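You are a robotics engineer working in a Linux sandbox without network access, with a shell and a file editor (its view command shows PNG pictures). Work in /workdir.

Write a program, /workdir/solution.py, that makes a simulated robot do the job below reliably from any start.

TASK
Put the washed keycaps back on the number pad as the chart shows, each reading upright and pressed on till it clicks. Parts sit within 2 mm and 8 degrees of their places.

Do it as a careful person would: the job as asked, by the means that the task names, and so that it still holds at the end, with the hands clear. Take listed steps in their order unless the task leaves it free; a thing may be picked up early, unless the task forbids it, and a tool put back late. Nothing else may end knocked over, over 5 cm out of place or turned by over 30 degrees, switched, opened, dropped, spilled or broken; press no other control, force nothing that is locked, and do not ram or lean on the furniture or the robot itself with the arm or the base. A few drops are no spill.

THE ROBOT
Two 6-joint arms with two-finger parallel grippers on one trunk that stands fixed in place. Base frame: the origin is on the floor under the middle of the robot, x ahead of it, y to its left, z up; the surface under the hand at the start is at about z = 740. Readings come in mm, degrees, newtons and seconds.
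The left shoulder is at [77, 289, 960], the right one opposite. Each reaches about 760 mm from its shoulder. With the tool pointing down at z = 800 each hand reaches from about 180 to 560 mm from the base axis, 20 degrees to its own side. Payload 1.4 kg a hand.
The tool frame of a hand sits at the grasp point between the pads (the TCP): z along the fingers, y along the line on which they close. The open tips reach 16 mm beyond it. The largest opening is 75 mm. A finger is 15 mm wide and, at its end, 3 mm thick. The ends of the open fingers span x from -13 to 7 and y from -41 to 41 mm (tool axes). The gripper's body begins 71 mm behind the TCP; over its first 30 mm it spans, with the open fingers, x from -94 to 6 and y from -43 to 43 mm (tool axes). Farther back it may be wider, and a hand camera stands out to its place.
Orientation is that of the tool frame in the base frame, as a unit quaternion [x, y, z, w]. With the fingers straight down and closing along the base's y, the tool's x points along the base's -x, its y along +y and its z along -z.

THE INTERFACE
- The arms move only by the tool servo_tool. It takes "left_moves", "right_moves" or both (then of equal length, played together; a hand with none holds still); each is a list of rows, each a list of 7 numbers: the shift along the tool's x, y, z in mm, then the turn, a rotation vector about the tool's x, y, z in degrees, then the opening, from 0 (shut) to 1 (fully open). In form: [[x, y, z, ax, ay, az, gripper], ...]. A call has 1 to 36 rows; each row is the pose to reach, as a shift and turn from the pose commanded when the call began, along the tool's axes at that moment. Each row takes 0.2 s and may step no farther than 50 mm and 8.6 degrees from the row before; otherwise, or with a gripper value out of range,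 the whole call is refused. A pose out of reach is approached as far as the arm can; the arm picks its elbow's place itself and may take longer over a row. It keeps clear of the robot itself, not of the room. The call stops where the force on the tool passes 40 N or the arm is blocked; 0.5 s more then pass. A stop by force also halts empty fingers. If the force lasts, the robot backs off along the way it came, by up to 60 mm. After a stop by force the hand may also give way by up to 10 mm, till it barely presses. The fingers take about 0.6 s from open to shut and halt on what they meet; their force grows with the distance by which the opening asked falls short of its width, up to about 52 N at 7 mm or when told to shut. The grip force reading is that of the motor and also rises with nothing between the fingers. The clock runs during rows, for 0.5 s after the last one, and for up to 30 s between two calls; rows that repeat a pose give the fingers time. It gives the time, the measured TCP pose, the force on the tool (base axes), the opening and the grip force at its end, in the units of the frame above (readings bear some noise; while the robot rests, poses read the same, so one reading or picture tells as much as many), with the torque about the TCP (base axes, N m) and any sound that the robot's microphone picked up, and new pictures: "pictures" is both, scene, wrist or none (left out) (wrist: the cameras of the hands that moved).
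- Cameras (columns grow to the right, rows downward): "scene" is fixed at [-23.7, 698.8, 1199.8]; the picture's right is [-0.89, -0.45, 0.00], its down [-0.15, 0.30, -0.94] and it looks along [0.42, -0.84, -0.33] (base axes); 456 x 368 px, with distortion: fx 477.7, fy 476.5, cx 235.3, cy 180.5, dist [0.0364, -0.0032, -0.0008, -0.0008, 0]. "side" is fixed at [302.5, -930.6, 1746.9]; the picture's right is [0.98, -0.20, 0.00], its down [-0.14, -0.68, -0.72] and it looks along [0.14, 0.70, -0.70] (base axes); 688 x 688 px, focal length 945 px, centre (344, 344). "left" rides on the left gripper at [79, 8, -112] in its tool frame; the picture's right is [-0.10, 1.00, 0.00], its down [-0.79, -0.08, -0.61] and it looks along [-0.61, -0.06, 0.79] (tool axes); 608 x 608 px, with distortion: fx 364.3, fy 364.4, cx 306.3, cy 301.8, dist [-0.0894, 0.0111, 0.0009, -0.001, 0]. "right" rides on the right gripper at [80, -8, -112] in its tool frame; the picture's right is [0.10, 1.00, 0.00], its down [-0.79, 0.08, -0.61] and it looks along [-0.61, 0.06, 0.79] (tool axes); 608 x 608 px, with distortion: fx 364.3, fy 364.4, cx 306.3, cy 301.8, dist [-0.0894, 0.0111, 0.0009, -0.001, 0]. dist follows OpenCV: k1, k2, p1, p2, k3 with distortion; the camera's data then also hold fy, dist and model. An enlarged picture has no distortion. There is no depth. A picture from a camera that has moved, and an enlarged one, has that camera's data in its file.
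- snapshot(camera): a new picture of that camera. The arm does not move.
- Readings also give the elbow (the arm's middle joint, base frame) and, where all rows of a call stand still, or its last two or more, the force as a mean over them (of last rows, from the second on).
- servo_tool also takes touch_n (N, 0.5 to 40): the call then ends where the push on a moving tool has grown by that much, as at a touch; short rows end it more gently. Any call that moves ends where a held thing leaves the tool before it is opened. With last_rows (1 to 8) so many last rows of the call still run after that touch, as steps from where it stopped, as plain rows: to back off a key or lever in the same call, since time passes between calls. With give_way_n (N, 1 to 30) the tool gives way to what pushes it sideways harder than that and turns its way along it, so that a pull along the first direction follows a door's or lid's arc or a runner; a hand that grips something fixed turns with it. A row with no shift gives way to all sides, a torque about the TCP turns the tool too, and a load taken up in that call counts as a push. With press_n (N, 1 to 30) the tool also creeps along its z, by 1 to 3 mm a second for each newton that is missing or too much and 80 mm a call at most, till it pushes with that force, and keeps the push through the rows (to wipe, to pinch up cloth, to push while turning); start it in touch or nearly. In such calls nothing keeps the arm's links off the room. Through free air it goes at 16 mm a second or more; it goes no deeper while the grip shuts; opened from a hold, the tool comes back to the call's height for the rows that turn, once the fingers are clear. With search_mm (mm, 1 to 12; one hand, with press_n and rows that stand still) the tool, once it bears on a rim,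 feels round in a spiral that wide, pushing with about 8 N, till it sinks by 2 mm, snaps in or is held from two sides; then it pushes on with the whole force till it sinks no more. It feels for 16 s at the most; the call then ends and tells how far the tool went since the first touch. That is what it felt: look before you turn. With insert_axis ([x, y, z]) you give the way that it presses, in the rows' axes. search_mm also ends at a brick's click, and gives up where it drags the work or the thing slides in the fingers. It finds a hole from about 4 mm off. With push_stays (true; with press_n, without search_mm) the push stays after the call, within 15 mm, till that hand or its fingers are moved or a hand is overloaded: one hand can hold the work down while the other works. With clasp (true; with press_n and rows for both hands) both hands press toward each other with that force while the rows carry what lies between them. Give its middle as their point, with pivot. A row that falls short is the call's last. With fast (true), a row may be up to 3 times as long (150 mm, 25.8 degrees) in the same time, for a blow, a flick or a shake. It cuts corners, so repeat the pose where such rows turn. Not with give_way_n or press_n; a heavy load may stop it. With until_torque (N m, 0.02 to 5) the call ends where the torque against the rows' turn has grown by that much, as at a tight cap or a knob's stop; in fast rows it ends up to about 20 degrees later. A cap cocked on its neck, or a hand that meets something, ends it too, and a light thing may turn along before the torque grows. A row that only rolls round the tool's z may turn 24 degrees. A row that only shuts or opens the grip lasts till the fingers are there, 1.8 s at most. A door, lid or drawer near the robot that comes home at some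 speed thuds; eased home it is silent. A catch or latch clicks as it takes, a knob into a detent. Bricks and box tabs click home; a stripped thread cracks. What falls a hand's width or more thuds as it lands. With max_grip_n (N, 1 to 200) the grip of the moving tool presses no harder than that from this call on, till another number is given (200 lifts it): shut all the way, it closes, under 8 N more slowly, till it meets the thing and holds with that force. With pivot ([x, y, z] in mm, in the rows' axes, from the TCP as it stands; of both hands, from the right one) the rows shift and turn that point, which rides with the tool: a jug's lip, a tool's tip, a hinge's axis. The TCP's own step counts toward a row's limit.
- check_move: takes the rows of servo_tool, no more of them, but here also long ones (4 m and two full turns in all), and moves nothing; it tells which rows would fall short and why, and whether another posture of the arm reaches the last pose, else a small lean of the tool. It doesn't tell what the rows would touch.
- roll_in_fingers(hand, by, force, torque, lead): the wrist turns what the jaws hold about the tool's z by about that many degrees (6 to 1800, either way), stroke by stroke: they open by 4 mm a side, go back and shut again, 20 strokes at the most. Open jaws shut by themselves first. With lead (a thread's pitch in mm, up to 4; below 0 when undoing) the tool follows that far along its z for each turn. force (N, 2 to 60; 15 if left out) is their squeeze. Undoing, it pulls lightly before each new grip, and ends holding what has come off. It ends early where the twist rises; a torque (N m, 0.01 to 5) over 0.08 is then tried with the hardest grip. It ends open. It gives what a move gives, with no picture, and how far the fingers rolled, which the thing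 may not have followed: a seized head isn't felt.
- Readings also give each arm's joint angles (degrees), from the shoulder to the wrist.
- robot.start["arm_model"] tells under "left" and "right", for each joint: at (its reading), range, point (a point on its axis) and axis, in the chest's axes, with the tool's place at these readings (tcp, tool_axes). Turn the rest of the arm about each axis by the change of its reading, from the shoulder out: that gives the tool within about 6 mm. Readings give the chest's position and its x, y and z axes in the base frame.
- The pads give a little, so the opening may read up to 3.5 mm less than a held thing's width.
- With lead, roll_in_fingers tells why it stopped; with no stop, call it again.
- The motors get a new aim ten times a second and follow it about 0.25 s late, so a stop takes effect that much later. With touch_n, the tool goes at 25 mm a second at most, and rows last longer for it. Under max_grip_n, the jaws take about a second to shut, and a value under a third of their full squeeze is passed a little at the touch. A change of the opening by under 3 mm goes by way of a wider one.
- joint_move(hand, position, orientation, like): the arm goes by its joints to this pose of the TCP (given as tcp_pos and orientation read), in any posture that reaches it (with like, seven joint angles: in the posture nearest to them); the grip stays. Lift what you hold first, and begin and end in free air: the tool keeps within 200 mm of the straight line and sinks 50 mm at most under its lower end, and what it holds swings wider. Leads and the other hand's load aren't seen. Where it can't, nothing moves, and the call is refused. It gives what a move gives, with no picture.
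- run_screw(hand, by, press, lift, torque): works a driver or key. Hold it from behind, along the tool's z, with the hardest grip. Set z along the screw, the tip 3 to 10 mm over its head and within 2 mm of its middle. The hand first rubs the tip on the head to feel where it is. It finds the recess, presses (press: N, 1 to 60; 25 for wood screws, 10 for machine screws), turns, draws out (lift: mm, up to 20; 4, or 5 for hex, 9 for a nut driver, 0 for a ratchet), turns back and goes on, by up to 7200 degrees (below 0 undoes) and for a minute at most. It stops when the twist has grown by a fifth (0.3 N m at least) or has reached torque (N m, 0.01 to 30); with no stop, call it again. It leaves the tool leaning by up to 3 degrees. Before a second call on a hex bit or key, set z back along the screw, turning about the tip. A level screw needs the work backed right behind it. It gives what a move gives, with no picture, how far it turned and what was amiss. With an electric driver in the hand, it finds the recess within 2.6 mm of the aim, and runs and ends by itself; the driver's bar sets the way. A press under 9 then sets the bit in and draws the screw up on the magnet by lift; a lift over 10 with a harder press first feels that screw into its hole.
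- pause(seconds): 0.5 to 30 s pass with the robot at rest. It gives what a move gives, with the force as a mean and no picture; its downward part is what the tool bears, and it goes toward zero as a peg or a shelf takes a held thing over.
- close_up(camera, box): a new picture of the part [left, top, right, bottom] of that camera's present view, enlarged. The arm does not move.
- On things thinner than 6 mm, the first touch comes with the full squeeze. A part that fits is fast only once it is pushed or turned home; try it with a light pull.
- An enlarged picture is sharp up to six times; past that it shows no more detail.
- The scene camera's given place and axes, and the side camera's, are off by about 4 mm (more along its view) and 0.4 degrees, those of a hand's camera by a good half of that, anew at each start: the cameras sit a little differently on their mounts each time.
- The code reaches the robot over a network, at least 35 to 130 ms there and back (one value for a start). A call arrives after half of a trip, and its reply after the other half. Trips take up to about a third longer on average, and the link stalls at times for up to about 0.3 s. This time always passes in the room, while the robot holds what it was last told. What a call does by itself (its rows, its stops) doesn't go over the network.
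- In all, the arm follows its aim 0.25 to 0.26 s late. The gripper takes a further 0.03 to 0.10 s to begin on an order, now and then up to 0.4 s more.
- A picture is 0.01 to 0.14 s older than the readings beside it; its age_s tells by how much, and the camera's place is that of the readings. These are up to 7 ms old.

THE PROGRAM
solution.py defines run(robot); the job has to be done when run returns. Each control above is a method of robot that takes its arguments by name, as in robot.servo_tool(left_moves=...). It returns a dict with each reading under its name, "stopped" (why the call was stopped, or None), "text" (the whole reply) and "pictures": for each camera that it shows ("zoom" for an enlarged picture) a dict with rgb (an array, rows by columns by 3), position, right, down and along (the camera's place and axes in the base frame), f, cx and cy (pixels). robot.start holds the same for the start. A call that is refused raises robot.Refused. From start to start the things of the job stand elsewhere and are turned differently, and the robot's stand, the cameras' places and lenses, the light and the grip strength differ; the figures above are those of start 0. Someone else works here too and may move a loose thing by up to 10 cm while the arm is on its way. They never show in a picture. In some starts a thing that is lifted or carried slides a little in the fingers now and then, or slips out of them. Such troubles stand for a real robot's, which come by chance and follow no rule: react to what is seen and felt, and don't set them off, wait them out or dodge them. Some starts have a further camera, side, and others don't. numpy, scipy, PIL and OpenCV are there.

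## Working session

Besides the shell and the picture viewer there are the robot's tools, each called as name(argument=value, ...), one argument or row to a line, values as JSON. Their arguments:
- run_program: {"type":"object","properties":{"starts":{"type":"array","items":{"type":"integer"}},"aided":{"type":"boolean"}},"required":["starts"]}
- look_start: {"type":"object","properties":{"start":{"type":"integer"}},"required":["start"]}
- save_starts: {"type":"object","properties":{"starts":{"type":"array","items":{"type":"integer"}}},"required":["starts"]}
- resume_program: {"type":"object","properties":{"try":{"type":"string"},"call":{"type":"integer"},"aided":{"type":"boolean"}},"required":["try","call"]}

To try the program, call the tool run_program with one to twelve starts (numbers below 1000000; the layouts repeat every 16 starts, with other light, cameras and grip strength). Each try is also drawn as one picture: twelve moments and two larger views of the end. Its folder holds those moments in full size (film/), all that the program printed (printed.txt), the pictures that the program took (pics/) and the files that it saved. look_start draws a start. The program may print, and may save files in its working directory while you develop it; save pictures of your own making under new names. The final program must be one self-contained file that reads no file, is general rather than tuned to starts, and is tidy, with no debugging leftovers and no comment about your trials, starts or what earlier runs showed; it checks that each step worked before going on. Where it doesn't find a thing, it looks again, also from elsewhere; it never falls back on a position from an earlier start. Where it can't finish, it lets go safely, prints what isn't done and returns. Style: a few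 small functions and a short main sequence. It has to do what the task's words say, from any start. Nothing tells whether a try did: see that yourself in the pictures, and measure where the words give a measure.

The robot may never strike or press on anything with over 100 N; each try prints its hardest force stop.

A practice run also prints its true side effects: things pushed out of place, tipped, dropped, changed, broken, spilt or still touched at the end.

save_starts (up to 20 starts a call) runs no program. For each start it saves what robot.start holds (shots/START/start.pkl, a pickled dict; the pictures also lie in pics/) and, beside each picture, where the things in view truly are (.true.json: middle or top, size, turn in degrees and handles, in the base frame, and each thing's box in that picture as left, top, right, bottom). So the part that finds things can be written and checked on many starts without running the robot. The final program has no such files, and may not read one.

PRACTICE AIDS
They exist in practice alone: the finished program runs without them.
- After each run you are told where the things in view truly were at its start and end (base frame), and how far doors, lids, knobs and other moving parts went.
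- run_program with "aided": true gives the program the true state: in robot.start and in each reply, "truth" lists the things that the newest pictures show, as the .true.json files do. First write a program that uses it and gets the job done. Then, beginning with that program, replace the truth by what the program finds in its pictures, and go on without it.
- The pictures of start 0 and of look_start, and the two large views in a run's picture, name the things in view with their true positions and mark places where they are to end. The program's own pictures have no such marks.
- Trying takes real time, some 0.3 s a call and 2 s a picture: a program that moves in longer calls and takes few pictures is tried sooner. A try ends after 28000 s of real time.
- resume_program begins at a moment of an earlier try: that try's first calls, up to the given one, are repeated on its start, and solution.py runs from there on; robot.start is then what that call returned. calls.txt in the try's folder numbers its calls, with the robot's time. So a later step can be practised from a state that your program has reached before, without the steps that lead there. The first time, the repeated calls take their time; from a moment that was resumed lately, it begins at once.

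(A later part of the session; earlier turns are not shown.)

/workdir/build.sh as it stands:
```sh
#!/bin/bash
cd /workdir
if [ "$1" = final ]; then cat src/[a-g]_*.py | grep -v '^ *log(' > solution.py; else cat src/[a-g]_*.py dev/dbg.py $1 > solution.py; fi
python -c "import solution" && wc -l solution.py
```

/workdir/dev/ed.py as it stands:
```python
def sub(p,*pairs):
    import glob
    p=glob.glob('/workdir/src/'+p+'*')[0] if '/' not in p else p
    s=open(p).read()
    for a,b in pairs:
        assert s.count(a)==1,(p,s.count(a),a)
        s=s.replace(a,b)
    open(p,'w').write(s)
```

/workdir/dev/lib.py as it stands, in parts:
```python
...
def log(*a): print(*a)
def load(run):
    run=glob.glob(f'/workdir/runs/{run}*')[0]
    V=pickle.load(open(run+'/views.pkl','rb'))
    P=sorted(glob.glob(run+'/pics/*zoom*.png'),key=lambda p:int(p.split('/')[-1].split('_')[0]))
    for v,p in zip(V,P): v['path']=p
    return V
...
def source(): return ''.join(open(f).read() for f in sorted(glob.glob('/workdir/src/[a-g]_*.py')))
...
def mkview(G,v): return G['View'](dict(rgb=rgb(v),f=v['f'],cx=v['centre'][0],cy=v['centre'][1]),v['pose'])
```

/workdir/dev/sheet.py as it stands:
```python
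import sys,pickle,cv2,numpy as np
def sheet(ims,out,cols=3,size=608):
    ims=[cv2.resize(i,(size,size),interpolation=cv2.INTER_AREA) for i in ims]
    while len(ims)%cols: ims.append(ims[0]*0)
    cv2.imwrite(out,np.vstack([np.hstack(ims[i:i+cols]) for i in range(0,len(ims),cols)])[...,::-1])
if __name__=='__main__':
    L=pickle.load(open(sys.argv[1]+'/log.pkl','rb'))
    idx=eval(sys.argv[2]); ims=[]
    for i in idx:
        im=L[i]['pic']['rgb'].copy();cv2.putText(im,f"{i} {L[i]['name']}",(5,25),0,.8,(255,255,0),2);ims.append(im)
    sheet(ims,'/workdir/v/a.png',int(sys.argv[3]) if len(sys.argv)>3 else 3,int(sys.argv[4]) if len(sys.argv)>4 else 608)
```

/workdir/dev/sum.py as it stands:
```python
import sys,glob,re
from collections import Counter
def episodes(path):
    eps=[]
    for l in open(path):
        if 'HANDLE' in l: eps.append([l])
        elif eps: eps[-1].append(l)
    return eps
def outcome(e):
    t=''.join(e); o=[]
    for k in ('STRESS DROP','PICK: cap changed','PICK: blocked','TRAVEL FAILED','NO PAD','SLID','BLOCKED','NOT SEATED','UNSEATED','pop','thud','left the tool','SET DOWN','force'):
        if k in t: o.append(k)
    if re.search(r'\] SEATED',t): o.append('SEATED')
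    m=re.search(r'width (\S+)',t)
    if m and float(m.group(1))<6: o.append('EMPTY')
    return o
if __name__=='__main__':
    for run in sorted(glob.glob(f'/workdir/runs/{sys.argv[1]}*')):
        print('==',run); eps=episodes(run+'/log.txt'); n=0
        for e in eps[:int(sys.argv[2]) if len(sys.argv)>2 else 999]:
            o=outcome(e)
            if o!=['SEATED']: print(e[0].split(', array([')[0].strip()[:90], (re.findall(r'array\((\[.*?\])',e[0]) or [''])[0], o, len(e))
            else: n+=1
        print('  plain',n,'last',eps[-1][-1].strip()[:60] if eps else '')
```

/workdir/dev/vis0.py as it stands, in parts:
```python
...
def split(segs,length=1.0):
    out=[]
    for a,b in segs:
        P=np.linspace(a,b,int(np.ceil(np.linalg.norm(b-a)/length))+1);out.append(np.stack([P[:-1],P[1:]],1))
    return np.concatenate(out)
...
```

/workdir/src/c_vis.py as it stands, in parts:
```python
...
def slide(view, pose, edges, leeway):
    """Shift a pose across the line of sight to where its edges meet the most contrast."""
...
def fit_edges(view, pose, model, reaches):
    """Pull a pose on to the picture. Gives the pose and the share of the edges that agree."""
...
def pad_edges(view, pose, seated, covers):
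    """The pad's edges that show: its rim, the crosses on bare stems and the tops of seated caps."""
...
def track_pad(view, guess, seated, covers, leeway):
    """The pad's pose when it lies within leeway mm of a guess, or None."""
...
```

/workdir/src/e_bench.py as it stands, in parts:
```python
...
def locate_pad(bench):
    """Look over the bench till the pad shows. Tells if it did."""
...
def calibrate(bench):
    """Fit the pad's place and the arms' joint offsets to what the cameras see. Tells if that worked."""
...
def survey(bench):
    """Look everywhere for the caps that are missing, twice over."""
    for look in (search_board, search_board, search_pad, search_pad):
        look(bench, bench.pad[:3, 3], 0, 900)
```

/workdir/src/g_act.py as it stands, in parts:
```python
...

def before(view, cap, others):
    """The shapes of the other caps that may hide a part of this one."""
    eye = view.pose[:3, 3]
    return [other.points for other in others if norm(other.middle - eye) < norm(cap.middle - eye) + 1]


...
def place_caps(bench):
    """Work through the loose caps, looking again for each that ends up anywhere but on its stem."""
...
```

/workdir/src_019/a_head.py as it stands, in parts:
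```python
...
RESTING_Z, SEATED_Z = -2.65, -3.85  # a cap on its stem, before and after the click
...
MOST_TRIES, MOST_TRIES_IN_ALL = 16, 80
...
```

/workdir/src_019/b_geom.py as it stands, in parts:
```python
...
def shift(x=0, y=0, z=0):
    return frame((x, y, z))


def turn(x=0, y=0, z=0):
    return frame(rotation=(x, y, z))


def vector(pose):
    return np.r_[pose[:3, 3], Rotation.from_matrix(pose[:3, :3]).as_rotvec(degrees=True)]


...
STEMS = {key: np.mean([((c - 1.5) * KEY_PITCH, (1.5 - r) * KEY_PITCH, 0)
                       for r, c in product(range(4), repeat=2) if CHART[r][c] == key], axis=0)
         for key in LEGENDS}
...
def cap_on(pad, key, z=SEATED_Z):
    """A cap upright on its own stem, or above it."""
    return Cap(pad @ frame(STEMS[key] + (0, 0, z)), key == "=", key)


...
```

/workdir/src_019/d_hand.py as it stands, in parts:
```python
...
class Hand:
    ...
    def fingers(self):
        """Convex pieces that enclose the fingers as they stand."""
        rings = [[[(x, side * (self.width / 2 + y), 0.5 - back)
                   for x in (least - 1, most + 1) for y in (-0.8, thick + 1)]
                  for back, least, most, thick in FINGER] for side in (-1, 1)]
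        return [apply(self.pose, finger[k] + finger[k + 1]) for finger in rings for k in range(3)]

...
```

View /workdir/v/a.png

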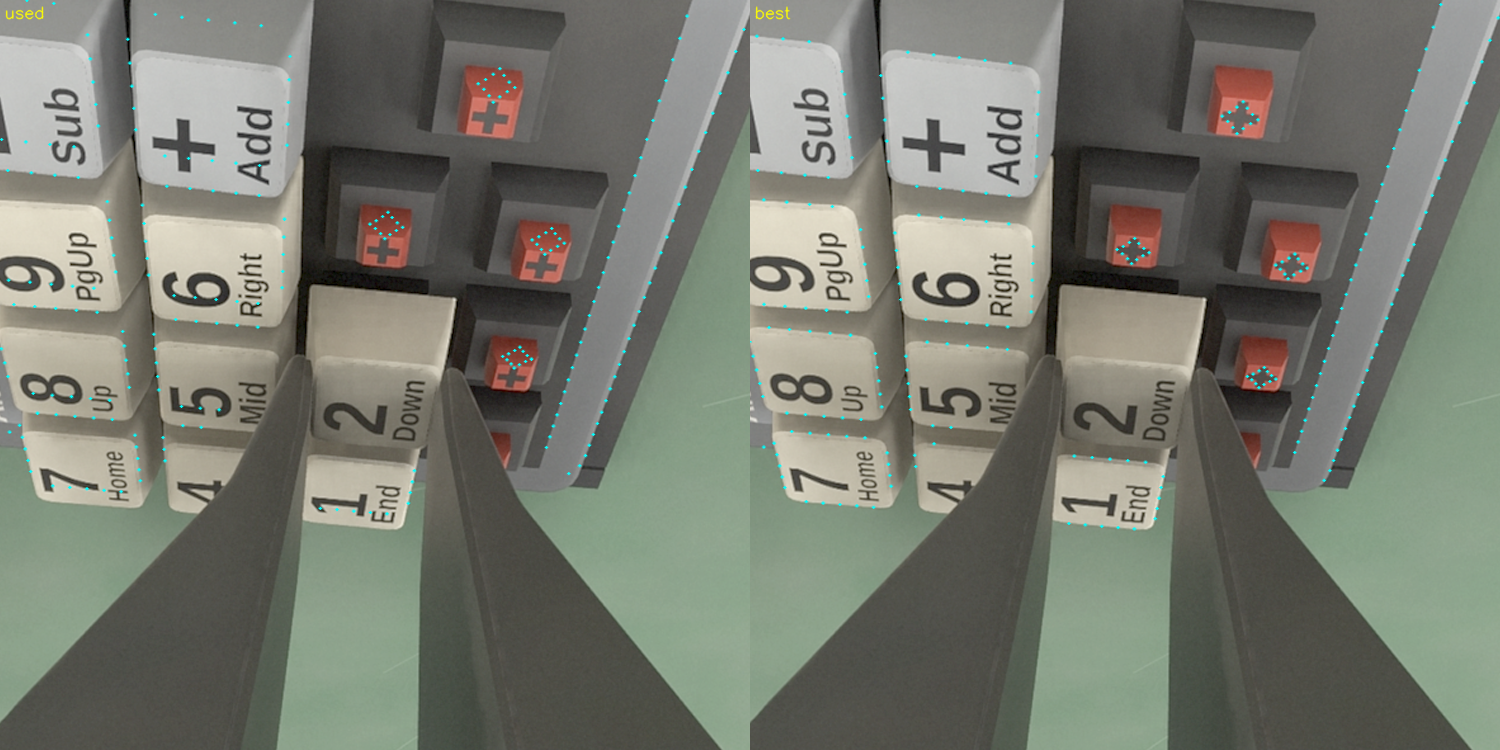

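```bash
cd /workdir && cp -r src src_020 && grep -n "def track_pad" -A13 src/c_vis.py; grep -n "def insert" -A32 src/g_act.py; grep -n "def fasten" -A28 src/g_act.py; grep -n "def run" -A16 src/g_act.py
```

```text
248:def track_pad(view, guess, seated, covers, leeway):
249-    """The pad's pose when it lies within leeway mm of a guess, or None."""
250-    for pose in (guess, guess @ turn(z=3), guess @ turn(z=-3)):
251-        pose = slide(view, pose, pad_edges(view, pose, seated, covers), leeway)
252-        edges = pad_edges(view, pose, seated, covers)
253-        pose, score = fit_edges(view, pose, lambda _: edges, (6, 6, 4, 3, 2, 2))
254-        log('  pad', len(edges), round(score, 2), vector(pose))
255-        if score > 0.5:
256-            return pose
257-    return None
258-
259-
260-def find_pad(view):
261-    """The pose of the bare pad, roughly, from the pattern of its red stems, or None."""
68:def insert(bench, hand, held, ink):
69-    """Lower a held cap on to its stem by sight. Tells if it got there without shifting in the fingers."""
70-    pad, height = bench.pad, 16
71-    hover = cap_on(pad, held.key, height).pose @ inv(held.pose)
72-    if not (hand.reaches(hover, 0) and hand.travel(hover)):
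73-        return False
74-    aim, lining, release = way_in(bench, held)
75-    for leeway in [6] + [3] * 13:
76-        cap, guess = held.moved(hand.pose), frame((pad - bench.pad)[:3, 3]) @ bench.pad
77-        view = hand.look(cap.middle, 95)
78-        pad = track_pad(view, guess, bench.seated, hand.fingers() + [cap.points], leeway)
79-        if pad is None or has_slid(ink, view, cap):
80-            log('NO PAD' if pad is None else 'SLID')
81-            return False
82-        place = apply(inv(pad), cap.pose[:3, 3]) - STEMS[held.key]
83-        miss, above = place[:2] - aim, place[2]
84-        log('  miss', np.r_[miss, above], vector(inv(pad) @ cap.pose)[3:], hand.push, np.r_[aim, release])
85-        if height == release and norm(miss) < 1.3 and above < max(2.5, release + 1.5):
86-            return True
87-        if hand.push > 6 and above > 4:
88-            log('BLOCKED')
89-            return False
90-        if above > 13 or above > lining + 3 and norm(miss) > 1.6:
91-            height = 10
92-        else:
93-            height = release if above < lining + 3 and norm(miss) < 0.9 else lining
94-        goal = cap_on(pad @ shift(*aim + 0.4 * miss * (above < 13)), held.key, height)
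95-        hand.glide(goal.pose @ inv(held.pose), 2.5)
96-    return False
97-
98-
99-def press(hand, cap):
100-    """Push on a cap with the shut fingertips till it clicks or they skid. Tells if it stood firm."""
118:def fasten(bench, key, hands):
119-    """Press a cap if it is seen to sit upright on its own stem. Tells if it is fast then."""
120-    expected, snaps = cap_on(bench.pad, key).middle, bench.sounds["snap"]
121-    for swing in (0, 40, -40):
122-        if not (hand := bench.aim_at(expected, 35, swing, hands=hands)):
123-            continue
124-        view = hand.look(expected, 95)
125-        if (pad := track_pad(view, bench.pad, bench.seated | {key}, hand.fingers(), 6)) is None:
126-            continue
127-        place, others = cap_on(pad, key, RESTING_Z), [cap_on(pad, other) for other in bench.seated]
128-        cap = track_cap(view, place, hand.fingers() + before(view, place, others), 2)
129-        if cap and cap.matches(place, 4, 12):
130-            was_fast = press(hand, place) and cap.matches(cap_on(pad, key), 2, 6)
131-            return was_fast or bench.sounds["snap"] > snaps
132-    return False
133-
134-
135-def seat(bench, key, hands=None):
136-    """Press a cap on and note the outcome. Tells if it is seated."""
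137-    bench.seated.discard(key)
138-    if fasten(bench, key, hands):
139-        bench.seated.add(key)
140-    log('SEATED' if key in bench.seated else 'NOT SEATED', key)
141-    bench.map_heights()
142-    return key in bench.seated
143-
144-
145-def mend(bench, near):
146-    """If seated caps were heard to pop, press them again, the nearest first, till those are found."""
213:def run(robot):
214-    bench = Bench(robot)
215-    try:
216-        if any(locate_pad(bench) and calibrate(bench) for _ in range(2)):
217-            for _ in range(3):
218-                survey(bench)
219-                place_caps(bench)
220-        else:
221-            print("The number pad or the fingertips couldn't be made out.")
222-    except robot.Refused as refusal:
223-        print("A move was refused:", refusal)
224-    finish(bench)
```

```bash
cd /workdir/dev && python - <<'E'
from ed import *
sub('c_',('''    for pose in (guess, guess @ turn(z=3), guess @ turn(z=-3)):
        pose = slide(view, pose, pad_edges(view, pose, seated, covers), leeway)
        edges = pad_edges(view, pose, seated, covers)
        pose, score = fit_edges(view, pose, lambda _: edges, (6, 6, 4, 3, 2, 2))
        log('  pad', len(edges), round(score, 2), vector(pose))
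        if score > 0.5:
            return pose
    return None
''','''    def fit(pose, slack):
        pose = slide(view, pose, pad_edges(view, pose, seated, covers), slack)
        edges = pad_edges(view, pose, seated, covers)
        return fit_edges(view, pose, lambda _: edges, (6, 6, 4, 3, 2, 2))

    pad, score = fit(guess, leeway)
    if score < 0.7:  # the fit may have caught on edges next to the right ones
        fits = [fit(guess @ turn(z=z), leeway) for z in (3, -3)]
        fits += [fit(pad @ shift(x, y), 1) for x, y in product((-3.5, 0, 3.5), repeat=2)]
        log('  first', round(score, 2), vector(pad))
        pad, score = max([(pad, score)] + fits, key=lambda found: found[1])
    log('  pad', 0, round(score, 2), vector(pad))
    return pad if score > 0.55 else None
'''))
sub('g_',('''Tells if it got there without shifting in the fingers."""''','''Tells if it got there without sliding or jamming."""'''),
('''and above < max(2.5, release + 1.5):
            return True
''','''and above < max(2.5, release + 1.5):
            jammed = hand.push > 2.5 and above > RESTING_Z + 0.7
            log('JAMMED' if jammed else '  down')
            return not jammed or bench.handled[held.key] > MOST_TRIES / 3
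'''),
('''    expected, snaps = cap_on(bench.pad, key).middle, bench.sounds["snap"]
''','''    expected, snaps, misses = cap_on(bench.pad, key).middle, bench.sounds["snap"], 0
'''),
('''hand.fingers(), 6)) is None:
            continue
''','''hand.fingers(), 6)) is None:
            misses += 1
            continue
'''),
('''            return was_fast or bench.sounds["snap"] > snaps
    return False
''','''            return was_fast or bench.sounds["snap"] > snaps
    if misses == 3:
        raise Lost("the number pad is no longer in its place")
    return False
'''),
('''        if any(locate_pad(bench) and calibrate(bench) for _ in range(2)):
            for _ in range(3):
                survey(bench)
                place_caps(bench)
        else:
            print("The number pad or the fingertips couldn't be made out.")
    except robot.Refused as refusal:
        print("A move was refused:", refusal)
''','''        if not any(locate_pad(bench) and calibrate(bench) for _ in range(2)):
            raise Lost("the number pad or the fingertips can't be made out")
        for _ in range(3):
            survey(bench)
            place_caps(bench)
    except (Lost, robot.Refused) as reason:
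        print("Stopped:", reason)
'''),
('''def before(view, cap, others):''','''class Lost(Exception):
    """What the hands steer by can't be seen, so it isn't safe to go on."""


def before(view, cap, others):'''))
sub('/workdir/dev/sum.py',("'SLID',","'SLID','JAMMED',"))
E
cat > retrack.py <<'E'
from lib import *
import re,time
from multiprocessing import Pool
cv2.setNumThreads(1)
L=[]
G={'log':lambda *a:L.append(a)}; exec(source(),G); globals().update({k:v for k,v in G.items() if not k.startswith('__')})
def job(run):
    V=load(run); out=[]
    for i,v in enumerate(V):
        if 'track' not in v or v['span']!=95 or ('300007' in run and i>330): continue
        guess,covers,leeway,r=v['track']; seated=set(v['seated'])
        if len(covers)==6: seated.add(min(STEMS,key=lambda k:norm(cap_on(v['pad'],k).middle-v['point'])))
        L.clear(); t=time.time(); p=track_pad(mkview(G,v),guess,seated,covers,leeway)
        out.append((run,i,L[0][1] if len(L)>1 else L[-1][2],L[-1][2],None if p is None or r is None else vector(inv(r)@p),p is None,r is None,time.time()-t,len(covers)))
    return out
if __name__=='__main__':
    runs=[r.split('/')[-1] for r in sorted(glob.glob('/workdir/runs/01[4-7]*')+glob.glob('/workdir/runs/020*'))]
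    with Pool() as P: O=sum(P.map(job,runs,1),[])
    print(len(O),'searched',sum(o[2]<.7 for o in O),'time',np.percentile([o[7] for o in O],[50,100]))
    for o in O:
        if o[4] is None or norm(o[4][:3])>.6 or o[3]<.61: print(*o[:7],o[8])
E
nproc; OMP_NUM_THREADS=1 OPENBLAS_NUM_THREADS=1 python retrack.py
```

```text
2
5775 searched 399 time [0.03 0.29]
014_start36 144 0.6 0.6 [ 0.01 -0.   -0.01  0.02 -0.07 -0.04] False False 7
014_start45 263 0.56 0.56 [ 0.  0.  0. -0. -0. -0.] False False 7
014_start8 289 0.58 0.58 [-0.  0.  0.  0. -0. -0.] False False 6
015_start50 220 0.54 0.55 None True False 7
015_start50 221 0.55 0.55 None True False 7
015_start50 223 0.56 0.56 [-0.01  0.    0.01  0.01  0.01 -0.01] False False 7
015_start50 228 0.57 0.57 [ 0.  0. -0.  0.  0.  0.] False False 7
016_start46 239 0.56 0.57 [-0.01 -0.    0.02  0.02  0.05 -0.02] False False 7
016_start46 243 0.58 0.58 [-0.  0.  0.  0.  0. -0.] False False 7
016_start46 245 0.59 0.59 [-0.  0.  0. -0.  0. -0.] False False 7
016_start46 248 0.58 0.58 [ 0.  0.  0. -0. -0. -0.] False False 7
017_start37 263 0.55 0.55 None True False 7
017_start37 264 0.48 0.6 [-0.  0.  0.  0.  0.  0.] False False 7
017_start37 265 0.6 0.6 [-0.02 -0.    0.05  0.02  0.1  -0.01] False False 7
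017_start37 266 0.6 0.6 [ 0.  0. -0.  0. -0. -0.] False False 7
017_start67 254 0.55 0.78 [-0.41 -0.05  0.53 -0.81  0.16 -0.44] False False 7
017_start71 269 0.56 0.56 [ 0.01  0.   -0.04 -0.03 -0.03  0.01] False False 7
017_start71 270 0.53 0.53 None True False 7
017_start71 271 0.53 0.53 None True False 7
017_start71 272 0.55 0.55 None True False 7
017_start72 267 0.57 0.57 [ 0.01 -0.02 -0.06 -0.04 -0.01 -0.  ] False False 7
017_start72 270 0.6 0.6 [0. 0. 0. 0. 0. 0.] False False 7
017_start74 202 0.64 0.78 [-0.17 -0.07  0.71 -0.24 -1.26 -0.07] False False 7
017_start77 44 0.47 0.78 [-0.46  1.08 -2.52  1.77 -0.16 -0.28] False False 7
020_start300005 139 0.67 0.67 [ 0.22  0.15  0.69 -1.02 -0.22  0.21] False False 7
020_start300007 178 0.51 0.85 [-3.78 -0.01 -0.05 -0.01  0.05 -0.  ] False False 7
020_start300007 179 0.53 0.85 [-3.78 -0.   -0.04 -0.03  0.    0.01] False False 7
020_start300007 180 0.56 0.84 [-3.85  0.   -0.1  -0.09  0.05 -0.01] False False 7
020_start300007 181 0.58 0.85 [-3.72 -0.   -0.01 -0.   -0.06  0.01] False False 7
020_start300007 182 0.55 0.85 [-3.77  0.01 -0.06 -0.05 -0.05  0.01] False False 7
020_start300007 194 0.18 0.32 None True True 6
020_start300007 195 0.18 0.23 None True True 6
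020_start300007 196 0.18 0.27 None True True 6
020_start300007 234 0.15 0.24 None True True 6
020_start300007 235 0.19 0.23 None True True 6
020_start300007 236 0.15 0.37 None True True 6
020_start300007 304 0.18 0.31 None True True 6
020_start300007 305 0.27 0.31 None True True 6
020_start300007 306 0.2 0.25 None True True 6
020_start300007 323 0.19 0.19 None True True 6
020_start300007 324 0.21 0.23 None True True 6
020_start300007 325 0.21 0.22 None True True 6
020_start300010 161 0.65 0.76 [-0.14 -0.06  0.85  0.02 -1.04 -0.05] False False 7
```

```bash
cd /workdir/dev && python -c "
from ed import *
sub('c_',('return pad if score > 0.55 else None','return pad if score > 0.5 else None'))" && cd .. && ./build.sh && awk 'length>110' src/*.py | grep -v 'log('; cp -r src src_021; rm -rf runs/00*/pics runs/01[0-2]*/pics
```

```text
1227 solution.py
```

run_program(
  starts=[300007,320000,320007,320009,320011,320012,320013,320014,320015,320004,320001,320008],
)

```text
start 300007: the program ran to its end; ended at 857 s after 623 calls; force stops 0; side effects: none; picture: runs/021_start300007/film.png
truly, at the start (base frame, mm): seven keycap middle [473.0, -177.0, 753.0], turned 121.0 degrees; eight keycap middle [389.0, -35.0, 753.0], turned 10.0 degrees; nine keycap middle [559.0, -39.0, 753.0], turned -21.0 degrees; minus keycap middle [513.0, 80.0, 753.0], turned -58.0 degrees; four keycap middle [292.0, -306.0, 753.0], turned 20.0 degrees; five keycap middle [528.0, -252.0, 753.0], turned -11.0 degrees; six keycap middle [519.0, -326.0, 753.0], turned 177.0 degrees; plus keycap middle [660.0, -195.0, 745.0], turned -174.0 degrees; one keycap middle [333.0, -187.0, 753.0], turned 179.0 degrees; two keycap middle [556.0, -151.0, 753.0], turned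 -146.0 degrees; three keycap middle [423.0, -179.0, 753.0], turned 170.0 degrees; enter keycap middle [323.0, -58.0, 753.0], turned 109.0 degrees; zero keycap middle [640.0, -146.0, 750.0], turned -105.0 degrees; percent keycap middle [445.0, 134.0, 753.0], turned 163.0 degrees; point keycap middle [359.0, -106.0, 753.0], turned 32.0 degrees; green work board middle [454.0, -100.0, 746.0], turned -90.0 degrees
truly, at the end (base frame, mm): seven keycap middle [504.0, -71.0, 772.0], turned -91.0 degrees; eight keycap middle [504.0, -90.0, 772.0], turned -92.0 degrees; nine keycap middle [504.0, -109.0, 772.0], turned -88.0 degrees; minus keycap middle [504.0, -128.0, 772.0], turned -88.0 degrees; four keycap middle [485.0, -71.0, 772.0], turned -89.0 degrees; five keycap middle [485.0, -90.0, 772.0], turned -88.0 degrees; six keycap middle [485.0, -109.0, 772.0], turned -89.0 degrees; plus keycap middle [485.0, -128.0, 772.0], turned -90.0 degrees; one keycap middle [466.0, -71.0, 772.0], turned -91.0 degrees; two keycap middle [466.0, -90.0, 772.0], turned -90.0 degrees; three keycap middle [466.0, -109.0, 772.0], turned -93.0 degrees; enter keycap middle [456.0, -128.0, 772.0], turned -91.0 degrees; zero keycap middle [447.0, -71.0, 772.0], turned -92.0 degrees; percent keycap middle [447.0, -90.0, 772.0], turned -89.0 degrees; point keycap middle [447.0, -109.0, 772.0], turned -90.0 degrees; green work board middle [454.0, -100.0, 746.0], turned -90.0 degrees
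All keycaps are pressed on.

start 320000: the program ran to its end; ended at 893 s after 655 calls; force stops 0; side effects: none; picture: runs/021_start320000/film.png
truly, at the start (base frame, mm): seven keycap middle [423.0, -130.0, 753.0], turned -178.0 degrees; eight keycap middle [611.0, -96.0, 753.0], turned -146.0 degrees; nine keycap middle [490.0, -222.0, 753.0], turned 11.0 degrees; minus keycap middle [334.0, 68.0, 753.0], turned 66.0 degrees; four keycap middle [450.0, -225.0, 753.0], turned 21.0 degrees; five keycap middle [352.0, -165.0, 753.0], turned -78.0 degrees; six keycap middle [517.0, 69.0, 753.0], turned -180.0 degrees; plus keycap middle [508.0, 176.0, 753.0], turned 57.0 degrees; one keycap middle [319.0, -50.0, 753.0], turned 150.0 degrees; two keycap middle [287.0, 18.0, 753.0], turned 65.0 degrees; three keycap middle [648.0, 19.0, 745.0], turned 88.0 degrees; enter keycap middle [440.0, -76.0, 753.0], turned -71.0 degrees; zero keycap middle [387.0, -212.0, 753.0], turned 79.0 degrees; percent keycap middle [305.0, -128.0, 753.0], turned -164.0 degrees; point keycap middle [390.0, 20.0, 753.0], turned -59.0 degrees; green work board middle [454.0, 0.0, 746.0], turned -90.0 degrees
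truly, at the end (base frame, mm): seven keycap middle [504.0, 29.0, 772.0], turned -90.0 degrees; eight keycap middle [504.0, 10.0, 772.0], turned -90.0 degrees; nine keycap middle [504.0, -9.0, 772.0], turned -90.0 degrees; minus keycap middle [504.0, -28.0, 772.0], turned -89.0 degrees; four keycap middle [485.0, 29.0, 772.0], turned -90.0 degrees; five keycap middle [485.0, 10.0, 772.0], turned -91.0 degrees; six keycap middle [485.0, -9.0, 772.0], turned -89.0 degrees; plus keycap middle [485.0, -28.0, 772.0], turned -89.0 degrees; one keycap middle [466.0, 29.0, 772.0], turned -90.0 degrees; two keycap middle [466.0, 10.0, 772.0], turned -89.0 degrees; three keycap middle [466.0, -9.0, 772.0], turned -89.0 degrees; enter keycap middle [456.0, -28.0, 772.0], turned -91.0 degrees; zero keycap middle [447.0, 29.0, 772.0], turned -89.0 degrees; percent keycap middle [447.0, 10.0, 772.0], turned -90.0 degrees; point keycap middle [447.0, -9.0, 772.0], turned -92.0 degrees
All keycaps are pressed on.

start 320007: the program ran to its end; ended at 852 s after 587 calls; force stops 0; side effects: none; picture: runs/021_start320007/film.png
truly, at the start (base frame, mm): seven keycap middle [473.0, -177.0, 753.0], turned 121.0 degrees; eight keycap middle [389.0, -35.0, 753.0], turned 10.0 degrees; nine keycap middle [559.0, -39.0, 753.0], turned -21.0 degrees; minus keycap middle [513.0, 80.0, 753.0], turned -58.0 degrees; four keycap middle [292.0, -306.0, 753.0], turned 20.0 degrees; five keycap middle [528.0, -252.0, 753.0], turned -11.0 degrees; six keycap middle [519.0, -326.0, 753.0], turned 177.0 degrees; plus keycap middle [660.0, -195.0, 745.0], turned -174.0 degrees; one keycap middle [333.0, -187.0, 753.0], turned 179.0 degrees; two keycap middle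 [556.0, -151.0, 753.0], turned -146.0 degrees; three keycap middle [423.0, -179.0, 753.0], turned 170.0 degrees; enter keycap middle [323.0, -58.0, 753.0], turned 109.0 degrees; zero keycap middle [640.0, -146.0, 750.0], turned -105.0 degrees; percent keycap middle [445.0, 134.0, 753.0], turned 163.0 degrees; point keycap middle [359.0, -106.0, 753.0], turned 32.0 degrees; green work board middle [454.0, -100.0, 746.0], turned -90.0 degrees
truly, at the end (base frame, mm): seven keycap middle [504.0, -71.0, 772.0], turned -90.0 degrees; eight keycap middle [504.0, -90.0, 772.0], turned -88.0 degrees; nine keycap middle [504.0, -109.0, 772.0], turned -90.0 degrees; minus keycap middle [504.0, -129.0, 772.0], turned -92.0 degrees; four keycap middle [485.0, -71.0, 772.0], turned -90.0 degrees; five keycap middle [485.0, -90.0, 772.0], turned -90.0 degrees; six keycap middle [485.0, -109.0, 772.0], turned -92.0 degrees; plus keycap middle [485.0, -128.0, 772.0], turned -91.0 degrees; one keycap middle [466.0, -71.0, 772.0], turned -90.0 degrees; two keycap middle [466.0, -90.0, 772.0], turned -89.0 degrees; three keycap middle [466.0, -109.0, 772.0], turned -90.0 degrees; enter keycap middle [456.0, -128.0, 772.0], turned -88.0 degrees; zero keycap middle [447.0, -71.0, 772.0], turned -92.0 degrees; percent keycap middle [447.0, -90.0, 772.0], turned -90.0 degrees; point keycap middle [447.0, -109.0, 772.0], turned -90.0 degrees; green work board middle [454.0, -100.0, 746.0], turned -90.0 degrees
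All keycaps are pressed on.

start 320009: the program ran to its end; ended at 826 s after 607 calls; force stops 0; side effects: none; picture: runs/021_start320009/film.png
truly, at the start (base frame, mm): seven keycap middle [287.0, -167.0, 753.0], turned -104.0 degrees; eight keycap middle [447.0, 191.0, 753.0], turned -41.0 degrees; nine keycap middle [340.0, -257.0, 753.0], turned 136.0 degrees; minus keycap middle [605.0, 163.0, 753.0], turned -140.0 degrees; four keycap middle [596.0, -112.0, 753.0], turned 86.0 degrees; five keycap middle [578.0, -306.0, 753.0], turned 100.0 degrees; six keycap middle [378.0, 81.0, 753.0], turned -62.0 degrees; plus keycap middle [611.0, -233.0, 753.0], turned 135.0 degrees; one keycap middle [325.0, -41.0, 753.0], turned -124.0 degrees; two keycap middle [454.0, -194.0, 753.0], turned 22.0 degrees; three keycap middle [392.0, -105.0, 753.0], turned -76.0 degrees; enter keycap middle [617.0, 91.0, 753.0], turned 89.0 degrees; zero keycap middle [406.0, -149.0, 753.0], turned -105.0 degrees; percent keycap middle [283.0, -207.0, 753.0], turned -25.0 degrees; point keycap middle [484.0, 161.0, 753.0], turned 75.0 degrees; green work board middle [454.0, -50.0, 746.0], turned -90.0 degrees
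truly, at the end (base frame, mm): seven keycap middle [504.0, -21.0, 772.0], turned -90.0 degrees; eight keycap middle [504.0, -40.0, 772.0], turned -90.0 degrees; nine keycap middle [504.0, -59.0, 772.0], turned -89.0 degrees; minus keycap middle [504.0, -78.0, 772.0], turned -90.0 degrees; four keycap middle [485.0, -21.0, 772.0], turned -92.0 degrees; five keycap middle [485.0, -40.0, 772.0], turned -91.0 degrees; six keycap middle [485.0, -59.0, 772.0], turned -90.0 degrees; plus keycap middle [485.0, -78.0, 772.0], turned -90.0 degrees; one keycap middle [466.0, -21.0, 772.0], turned -90.0 degrees; two keycap middle [466.0, -40.0, 772.0], turned -90.0 degrees; three keycap middle [466.0, -59.0, 772.0], turned -92.0 degrees; enter keycap middle [456.0, -78.0, 772.0], turned -89.0 degrees; zero keycap middle [447.0, -21.0, 772.0], turned -92.0 degrees; percent keycap middle [447.0, -40.0, 772.0], turned -89.0 degrees; point keycap middle [447.0, -59.0, 772.0], turned -90.0 degrees
All keycaps are pressed on.

start 320011: the program ran to its end; ended at 815 s after 589 calls; force stops 0; side effects: none; picture: runs/021_start320011/film.png
truly, at the start (base frame, mm): seven keycap middle [545.0, -131.0, 745.0], turned 12.0 degrees; eight keycap middle [239.0, -1.0, 753.0], turned -156.0 degrees; nine keycap middle [282.0, 142.0, 753.0], turned 175.0 degrees; minus keycap middle [455.0, -216.0, 753.0], turned -69.0 degrees; four keycap middle [415.0, -346.0, 753.0], turned 74.0 degrees; five keycap middle [333.0, -360.0, 753.0], turned -19.0 degrees; six keycap middle [361.0, -176.0, 753.0], turned -151.0 degrees; plus keycap middle [397.0, 3.0, 753.0], turned -20.0 degrees; one keycap middle [298.0, -97.0, 753.0], turned 11.0 degrees; two keycap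 middle [431.0, 129.0, 753.0], turned -28.0 degrees; three keycap middle [458.0, -133.0, 753.0], turned 132.0 degrees; enter keycap middle [242.0, -148.0, 753.0], turned 12.0 degrees; zero keycap middle [262.0, -75.0, 753.0], turned -22.0 degrees; percent keycap middle [306.0, -62.0, 753.0], turned 100.0 degrees; point keycap middle [537.0, 69.0, 751.0], turned -33.0 degrees; number pad middle [379.0, -100.0, 759.0], turned -90.0 degrees
truly, at the end (base frame, mm): seven keycap middle [403.0, -71.0, 772.0], turned -90.0 degrees; eight keycap middle [403.0, -90.0, 772.0], turned -89.0 degrees; nine keycap middle [403.0, -109.0, 772.0], turned -90.0 degrees; minus keycap middle [403.0, -128.0, 772.0], turned -89.0 degrees; four keycap middle [384.0, -71.0, 772.0], turned -92.0 degrees; five keycap middle [384.0, -90.0, 772.0], turned -89.0 degrees; six keycap middle [384.0, -109.0, 772.0], turned -88.0 degrees; plus keycap middle [384.0, -128.0, 772.0], turned -90.0 degrees; one keycap middle [365.0, -71.0, 772.0], turned -90.0 degrees; two keycap middle [365.0, -90.0, 772.0], turned -88.0 degrees; three keycap middle [365.0, -109.0, 772.0], turned -91.0 degrees; enter keycap middle [355.0, -128.0, 772.0], turned -88.0 degrees; zero keycap middle [346.0, -71.0, 772.0], turned -90.0 degrees; percent keycap middle [346.0, -90.0, 772.0], turned -90.0 degrees; point keycap middle [346.0, -109.0, 772.0], turned -91.0 degrees; green work board middle [354.0, -100.0, 746.0], turned -90.0 degrees
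All keycaps are pressed on.

start 320012: the program ran to its end; ended at 1008 s after 736 calls; force stops 0; side effects: none; picture: runs/021_start320012/film.png
truly, at the start (base frame, mm): seven keycap middle [364.0, 81.0, 753.0], turned 27.0 degrees; eight keycap middle [624.0, -28.0, 753.0], turned -20.0 degrees; nine keycap middle [409.0, 212.0, 753.0], turned -112.0 degrees; minus keycap middle [646.0, 89.0, 745.0], turned -80.0 degrees; four keycap middle [313.0, 151.0, 753.0], turned 59.0 degrees; five keycap middle [520.0, -204.0, 753.0], turned -158.0 degrees; six keycap middle [570.0, -19.0, 753.0], turned 5.0 degrees; plus keycap middle [637.0, 140.0, 751.0], turned -115.0 degrees; one keycap middle [408.0, -149.0, 753.0], turned -57.0 degrees; two keycap middle [404.0, 92.0, 753.0], turned -72.0 degrees; three keycap middle [342.0, -55.0, 753.0], turned 103.0 degrees; enter keycap middle [590.0, 49.0, 753.0], turned 166.0 degrees; zero keycap middle [412.0, 131.0, 753.0], turned -127.0 degrees; percent keycap middle [412.0, -103.0, 753.0], turned 66.0 degrees; point keycap middle [304.0, -22.0, 753.0], turned -165.0 degrees; number pad middle [479.0, 50.0, 759.0], turned -90.0 degrees
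truly, at the end (base frame, mm): seven keycap middle [503.0, 79.0, 772.0], turned -88.0 degrees; eight keycap middle [503.0, 60.0, 772.0], turned -90.0 degrees; nine keycap middle [503.0, 41.0, 772.0], turned -88.0 degrees; minus keycap middle [504.0, 22.0, 772.0], turned -88.0 degrees; four keycap middle [484.0, 79.0, 772.0], turned -88.0 degrees; five keycap middle [484.0, 60.0, 772.0], turned -90.0 degrees; six keycap middle [484.0, 41.0, 772.0], turned -90.0 degrees; plus keycap middle [484.0, 22.0, 772.0], turned -88.0 degrees; one keycap middle [465.0, 79.0, 772.0], turned -88.0 degrees; two keycap middle [465.0, 60.0, 772.0], turned -90.0 degrees; three keycap middle [465.0, 41.0, 772.0], turned -90.0 degrees; enter keycap middle [456.0, 22.0, 772.0], turned -89.0 degrees; zero keycap middle [446.0, 79.0, 772.0], turned -87.0 degrees; percent keycap middle [446.0, 60.0, 772.0], turned -91.0 degrees; point keycap middle [446.0, 41.0, 772.0], turned -90.0 degrees
All keycaps are pressed on.

start 320013: the program ran to its end; ended at 971 s after 711 calls; force stops 0; side effects: none; picture: runs/021_start320013/film.png
truly, at the start (base frame, mm): seven keycap middle [631.0, 84.0, 753.0], turned -90.0 degrees; eight keycap middle [281.0, 67.0, 753.0], turned 6.0 degrees; nine keycap middle [376.0, 101.0, 753.0], turned 11.0 degrees; minus keycap middle [366.0, 272.0, 753.0], turned -83.0 degrees; four keycap middle [313.0, -163.0, 753.0], turned -16.0 degrees; five keycap middle [514.0, -207.0, 753.0], turned 116.0 degrees; six keycap middle [341.0, -203.0, 753.0], turned 75.0 degrees; plus keycap middle [350.0, -142.0, 753.0], turned 102.0 degrees; one keycap middle [548.0, -166.0, 753.0], turned -89.0 degrees; two keycap middle [534.0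, 240.0, 753.0], turned 95.0 degrees; three keycap middle [625.0, 23.0, 753.0], turned -7.0 degrees; enter keycap middle [341.0, 169.0, 753.0], turned -111.0 degrees; zero keycap middle [290.0, 150.0, 753.0], turned 9.0 degrees; percent keycap middle [487.0, 243.0, 753.0], turned 33.0 degrees; point keycap middle [644.0, 174.0, 745.0], turned 167.0 degrees; green work board middle [454.0, 50.0, 746.0], turned -90.0 degrees
truly, at the end (base frame, mm): seven keycap middle [504.0, 79.0, 772.0], turned -90.0 degrees; eight keycap middle [504.0, 60.0, 772.0], turned -90.0 degrees; nine keycap middle [504.0, 41.0, 772.0], turned -90.0 degrees; minus keycap middle [504.0, 22.0, 772.0], turned -88.0 degrees; four keycap middle [485.0, 79.0, 772.0], turned -90.0 degrees; five keycap middle [485.0, 60.0, 772.0], turned -91.0 degrees; six keycap middle [485.0, 41.0, 772.0], turned -90.0 degrees; plus keycap middle [485.0, 22.0, 772.0], turned -91.0 degrees; one keycap middle [466.0, 79.0, 772.0], turned -91.0 degrees; two keycap middle [466.0, 60.0, 772.0], turned -89.0 degrees; three keycap middle [466.0, 41.0, 772.0], turned -90.0 degrees; enter keycap middle [456.0, 22.0, 772.0], turned -90.0 degrees; zero keycap middle [447.0, 79.0, 772.0], turned -89.0 degrees; percent keycap middle [447.0, 60.0, 772.0], turned -90.0 degrees; point keycap middle [447.0, 41.0, 772.0], turned -90.0 degrees
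All keycaps are pressed on.

start 320014: the program ran to its end; ended at 895 s after 633 calls; force stops 0; side effects: none; picture: runs/021_start320014/film.png
truly, at the start (base frame, mm): seven keycap middle [276.0, 18.0, 753.0], turned -103.0 degrees; eight keycap middle [243.0, -60.0, 753.0], turned -97.0 degrees; nine keycap middle [597.0, -8.0, 748.0], turned -163.0 degrees; minus keycap middle [594.0, 66.0, 749.0], turned 61.0 degrees; four keycap middle [230.0, -200.0, 753.0], turned -10.0 degrees; five keycap middle [492.0, 31.0, 753.0], turned -138.0 degrees; six keycap middle [545.0, -22.0, 753.0], turned 157.0 degrees; plus keycap middle [551.0, -162.0, 753.0], turned 160.0 degrees; one keycap middle [430.0, -261.0, 753.0], turned -171.0 degrees; two keycap middle [317.0, 131.0, 753.0], turned -165.0 degrees; three keycap middle [509.0, -19.0, 753.0], turned 7.0 degrees; enter keycap middle [585.0, 159.0, 753.0], turned 50.0 degrees; zero keycap middle [579.0, -229.0, 753.0], turned 129.0 degrees; percent keycap middle [288.0, -247.0, 753.0], turned 80.0 degrees; point keycap middle [384.0, 52.0, 753.0], turned 6.0 degrees; green work board middle [404.0, -50.0, 746.0], turned -90.0 degrees
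truly, at the end (base frame, mm): seven keycap middle [454.0, -21.0, 772.0], turned -92.0 degrees; eight keycap middle [454.0, -40.0, 772.0], turned -90.0 degrees; nine keycap middle [454.0, -59.0, 772.0], turned -90.0 degrees; minus keycap middle [454.0, -78.0, 772.0], turned -87.0 degrees; four keycap middle [435.0, -21.0, 772.0], turned -90.0 degrees; five keycap middle [435.0, -40.0, 772.0], turned -91.0 degrees; six keycap middle [435.0, -59.0, 772.0], turned -93.0 degrees; plus keycap middle [435.0, -78.0, 772.0], turned -92.0 degrees; one keycap middle [416.0, -21.0, 772.0], turned -90.0 degrees; two keycap middle [416.0, -40.0, 772.0], turned -90.0 degrees; three keycap middle [416.0, -59.0, 772.0], turned -91.0 degrees; enter keycap middle [406.0, -78.0, 772.0], turned -88.0 degrees; zero keycap middle [397.0, -21.0, 772.0], turned -91.0 degrees; percent keycap middle [397.0, -40.0, 772.0], turned -87.0 degrees; point keycap middle [397.0, -59.0, 772.0], turned -90.0 degrees; green work board middle [404.0, -50.0, 746.0], turned -90.0 degrees
All keycaps are pressed on.

start 320015: the program ran to its end; ended at 832 s after 604 calls; force stops 0; side effects: none; picture: runs/021_start320015/film.png
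truly, at the start (base frame, mm): seven keycap middle [616.0, 124.0, 753.0], turned 88.0 degrees; eight keycap middle [455.0, -160.0, 753.0], turned -10.0 degrees; nine keycap middle [470.0, 204.0, 753.0], turned -179.0 degrees; minus keycap middle [439.0, 153.0, 753.0], turned -22.0 degrees; four keycap middle [356.0, -272.0, 753.0], turned 170.0 degrees; five keycap middle [496.0, -154.0, 753.0], turned 159.0 degrees; six keycap middle [436.0, 62.0, 753.0], turned 27.0 degrees; plus keycap middle [383.0, 18.0, 753.0], turned -160.0 degrees; one keycap middle [638.0, -11.0, 751.0], turned 69.0 degrees; two keycap middle [555.0, 152.0, 753.0], turned -88.0 degrees; three keycap middle [382.0, -230.0, 753.0], turned 23.0 degrees; enter keycap middle [571.0, 207.0, 753.0], turned -8.0 degrees; zero keycap middle [554.0, -173.0, 753.0], turned -131.0 degrees; percent keycap middle [349.0, 129.0, 753.0], turned 84.0 degrees; point keycap middle [395.0, -82.0, 753.0], turned 45.0 degrees; green work board middle [454.0, -50.0, 746.0], turned -90.0 degrees
truly, at the end (base frame, mm): seven keycap middle [504.0, -21.0, 772.0], turned -90.0 degrees; eight keycap middle [504.0, -40.0, 772.0], turned -88.0 degrees; nine keycap middle [504.0, -59.0, 772.0], turned -89.0 degrees; minus keycap middle [504.0, -78.0, 772.0], turned -87.0 degrees; four keycap middle [485.0, -21.0, 772.0], turned -93.0 degrees; five keycap middle [485.0, -40.0, 772.0], turned -91.0 degrees; six keycap middle [485.0, -59.0, 772.0], turned -87.0 degrees; plus keycap middle [485.0, -78.0, 772.0], turned -92.0 degrees; one keycap middle [466.0, -21.0, 772.0], turned -90.0 degrees; two keycap middle [466.0, -40.0, 772.0], turned -90.0 degrees; three keycap middle [466.0, -59.0, 772.0], turned -89.0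 degrees; enter keycap middle [456.0, -78.0, 772.0], turned -89.0 degrees; zero keycap middle [447.0, -21.0, 772.0], turned -91.0 degrees; percent keycap middle [447.0, -40.0, 772.0], turned -87.0 degrees; point keycap middle [447.0, -59.0, 772.0], turned -90.0 degrees
All keycaps are pressed on.

start 320004: the program ran to its end; ended at 1032 s after 729 calls; force stops 0; side effects: none; picture: runs/021_start320004/film.png
truly, at the start (base frame, mm): seven keycap middle [594.0, -10.0, 753.0], turned 121.0 degrees; eight keycap middle [526.0, 208.0, 753.0], turned -25.0 degrees; nine keycap middle [340.0, -64.0, 753.0], turned -170.0 degrees; minus keycap middle [580.0, 152.0, 753.0], turned -153.0 degrees; four keycap middle [337.0, -237.0, 753.0], turned -43.0 degrees; five keycap middle [475.0, -272.0, 753.0], turned 127.0 degrees; six keycap middle [482.0, 112.0, 753.0], turned 1.0 degrees; plus keycap middle [385.0, -128.0, 753.0], turned 82.0 degrees; one keycap middle [389.0, -252.0, 753.0], turned 6.0 degrees; two keycap middle [337.0, 142.0, 753.0], turned 131.0 degrees; three keycap middle [430.0, -153.0, 753.0], turned -35.0 degrees; enter keycap middle [659.0, 65.0, 745.0], turned -180.0 degrees; zero keycap middle [390.0, 55.0, 753.0], turned 134.0 degrees; percent keycap middle [531.0, 146.0, 753.0], turned 5.0 degrees; point keycap middle [612.0, -265.0, 753.0], turned -70.0 degrees; green work board middle [454.0, -50.0, 746.0], turned -90.0 degrees
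truly, at the end (base frame, mm): seven keycap middle [504.0, -21.0, 772.0], turned -90.0 degrees; eight keycap middle [504.0, -40.0, 772.0], turned -87.0 degrees; nine keycap middle [504.0, -59.0, 772.0], turned -88.0 degrees; minus keycap middle [504.0, -78.0, 772.0], turned -90.0 degrees; four keycap middle [485.0, -21.0, 772.0], turned -90.0 degrees; five keycap middle [485.0, -40.0, 772.0], turned -93.0 degrees; six keycap middle [485.0, -59.0, 772.0], turned -89.0 degrees; plus keycap middle [485.0, -78.0, 772.0], turned -90.0 degrees; one keycap middle [466.0, -21.0, 772.0], turned -90.0 degrees; two keycap middle [466.0, -40.0, 772.0], turned -92.0 degrees; three keycap middle [466.0, -59.0, 772.0], turned -87.0 degrees; enter keycap middle [456.0, -78.0, 772.0], turned -90.0 degrees; zero keycap middle [447.0, -21.0, 772.0], turned -93.0 degrees; percent keycap middle [447.0, -40.0, 772.0], turned -88.0 degrees; point keycap middle [447.0, -59.0, 772.0], turned -90.0 degrees
All keycaps are pressed on.

start 320001: the program ran to its end; ended at 887 s after 623 calls; force stops 0; side effects: none; picture: runs/021_start320001/film.png
truly, at the start (base frame, mm): seven keycap middle [334.0, 149.0, 753.0], turned -90.0 degrees; eight keycap middle [316.0, 274.0, 753.0], turned 159.0 degrees; nine keycap middle [499.0, 293.0, 753.0], turned 52.0 degrees; minus keycap middle [480.0, 329.0, 753.0], turned 2.0 degrees; four keycap middle [577.0, 54.0, 753.0], turned 86.0 degrees; five keycap middle [335.0, -106.0, 753.0], turned 122.0 degrees; six keycap middle [574.0, -151.0, 753.0], turned 55.0 degrees; plus keycap middle [510.0, 217.0, 753.0], turned -103.0 degrees; one keycap middle [585.0, 153.0, 753.0], turned 164.0 degrees; two keycap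 middle [611.0, 89.0, 753.0], turned 30.0 degrees; three keycap middle [415.0, -88.0, 753.0], turned 7.0 degrees; enter keycap middle [327.0, 106.0, 753.0], turned -101.0 degrees; zero keycap middle [529.0, -124.0, 753.0], turned -10.0 degrees; percent keycap middle [395.0, 32.0, 753.0], turned -29.0 degrees; point keycap middle [324.0, 45.0, 753.0], turned -65.0 degrees; green work board middle [454.0, 100.0, 746.0], turned -90.0 degrees
truly, at the end (base frame, mm): seven keycap middle [504.0, 129.0, 772.0], turned -90.0 degrees; eight keycap middle [504.0, 110.0, 772.0], turned -89.0 degrees; nine keycap middle [504.0, 91.0, 772.0], turned -91.0 degrees; minus keycap middle [504.0, 72.0, 772.0], turned -90.0 degrees; four keycap middle [485.0, 129.0, 772.0], turned -90.0 degrees; five keycap middle [485.0, 110.0, 772.0], turned -88.0 degrees; six keycap middle [485.0, 91.0, 772.0], turned -90.0 degrees; plus keycap middle [485.0, 72.0, 772.0], turned -88.0 degrees; one keycap middle [466.0, 129.0, 772.0], turned -90.0 degrees; two keycap middle [466.0, 110.0, 772.0], turned -89.0 degrees; three keycap middle [466.0, 91.0, 772.0], turned -89.0 degrees; enter keycap middle [456.0, 72.0, 772.0], turned -88.0 degrees; zero keycap middle [447.0, 129.0, 772.0], turned -89.0 degrees; percent keycap middle [447.0, 110.0, 772.0], turned -89.0 degrees; point keycap middle [447.0, 91.0, 772.0], turned -92.0 degrees; green work board middle [454.0, 100.0, 746.0], turned -90.0 degrees
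All keycaps are pressed on.

start 320008: the program ran to its end; ended at 1010 s after 705 calls; force stops 0; side effects: none; picture: runs/021_start320008/film.png
truly, at the start (base frame, mm): seven keycap middle [596.0, 129.0, 753.0], turned 135.0 degrees; eight keycap middle [571.0, 208.0, 753.0], turned 117.0 degrees; nine keycap middle [354.0, 40.0, 753.0], turned -92.0 degrees; minus keycap middle [550.0, 52.0, 753.0], turned 168.0 degrees; four keycap middle [262.0, -68.0, 753.0], turned -104.0 degrees; five keycap middle [523.0, 131.0, 753.0], turned 124.0 degrees; six keycap middle [447.0, 192.0, 753.0], turned 48.0 degrees; plus keycap middle [427.0, 123.0, 753.0], turned 79.0 degrees; one keycap middle [390.0, 12.0, 753.0], turned 56.0 degrees; two keycap middle [604.0, -160.0, 750.0], turned -114.0 degrees; three keycap middle [383.0, 69.0, 753.0], turned 27.0 degrees; enter keycap middle [490.0, 169.0, 753.0], turned -133.0 degrees; zero keycap middle [414.0, -50.0, 753.0], turned 65.0 degrees; percent keycap middle [498.0, -174.0, 753.0], turned 153.0 degrees; point keycap middle [510.0, -248.0, 752.0], turned -179.0 degrees; number pad middle [515.0, -21.0, 759.0], turned -135.0 degrees
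truly, at the end (base frame, mm): seven keycap middle [554.0, -18.0, 772.0], turned -135.0 degrees; eight keycap middle [540.0, -31.0, 772.0], turned -135.0 degrees; nine keycap middle [527.0, -45.0, 772.0], turned -135.0 degrees; minus keycap middle [513.0, -58.0, 772.0], turned -135.0 degrees; four keycap middle [540.0, -4.0, 772.0], turned -138.0 degrees; five keycap middle [527.0, -18.0, 772.0], turned -137.0 degrees; six keycap middle [513.0, -31.0, 772.0], turned -134.0 degrees; plus keycap middle [500.0, -45.0, 772.0], turned -135.0 degrees; one keycap middle [527.0, 9.0, 772.0], turned -138.0 degrees; two keycap middle [513.0, -4.0, 772.0], turned -136.0 degrees; three keycap middle [500.0, -18.0, 772.0], turned -135.0 degrees; enter keycap middle [480.0, -24.0, 772.0], turned -135.0 degrees; zero keycap middle [513.0, 23.0, 772.0], turned -135.0 degrees; percent keycap middle [500.0, 9.0, 772.0], turned -136.0 degrees; point keycap middle [486.0, -4.0, 772.0], turned -137.0 degrees
All keycaps are pressed on.
```

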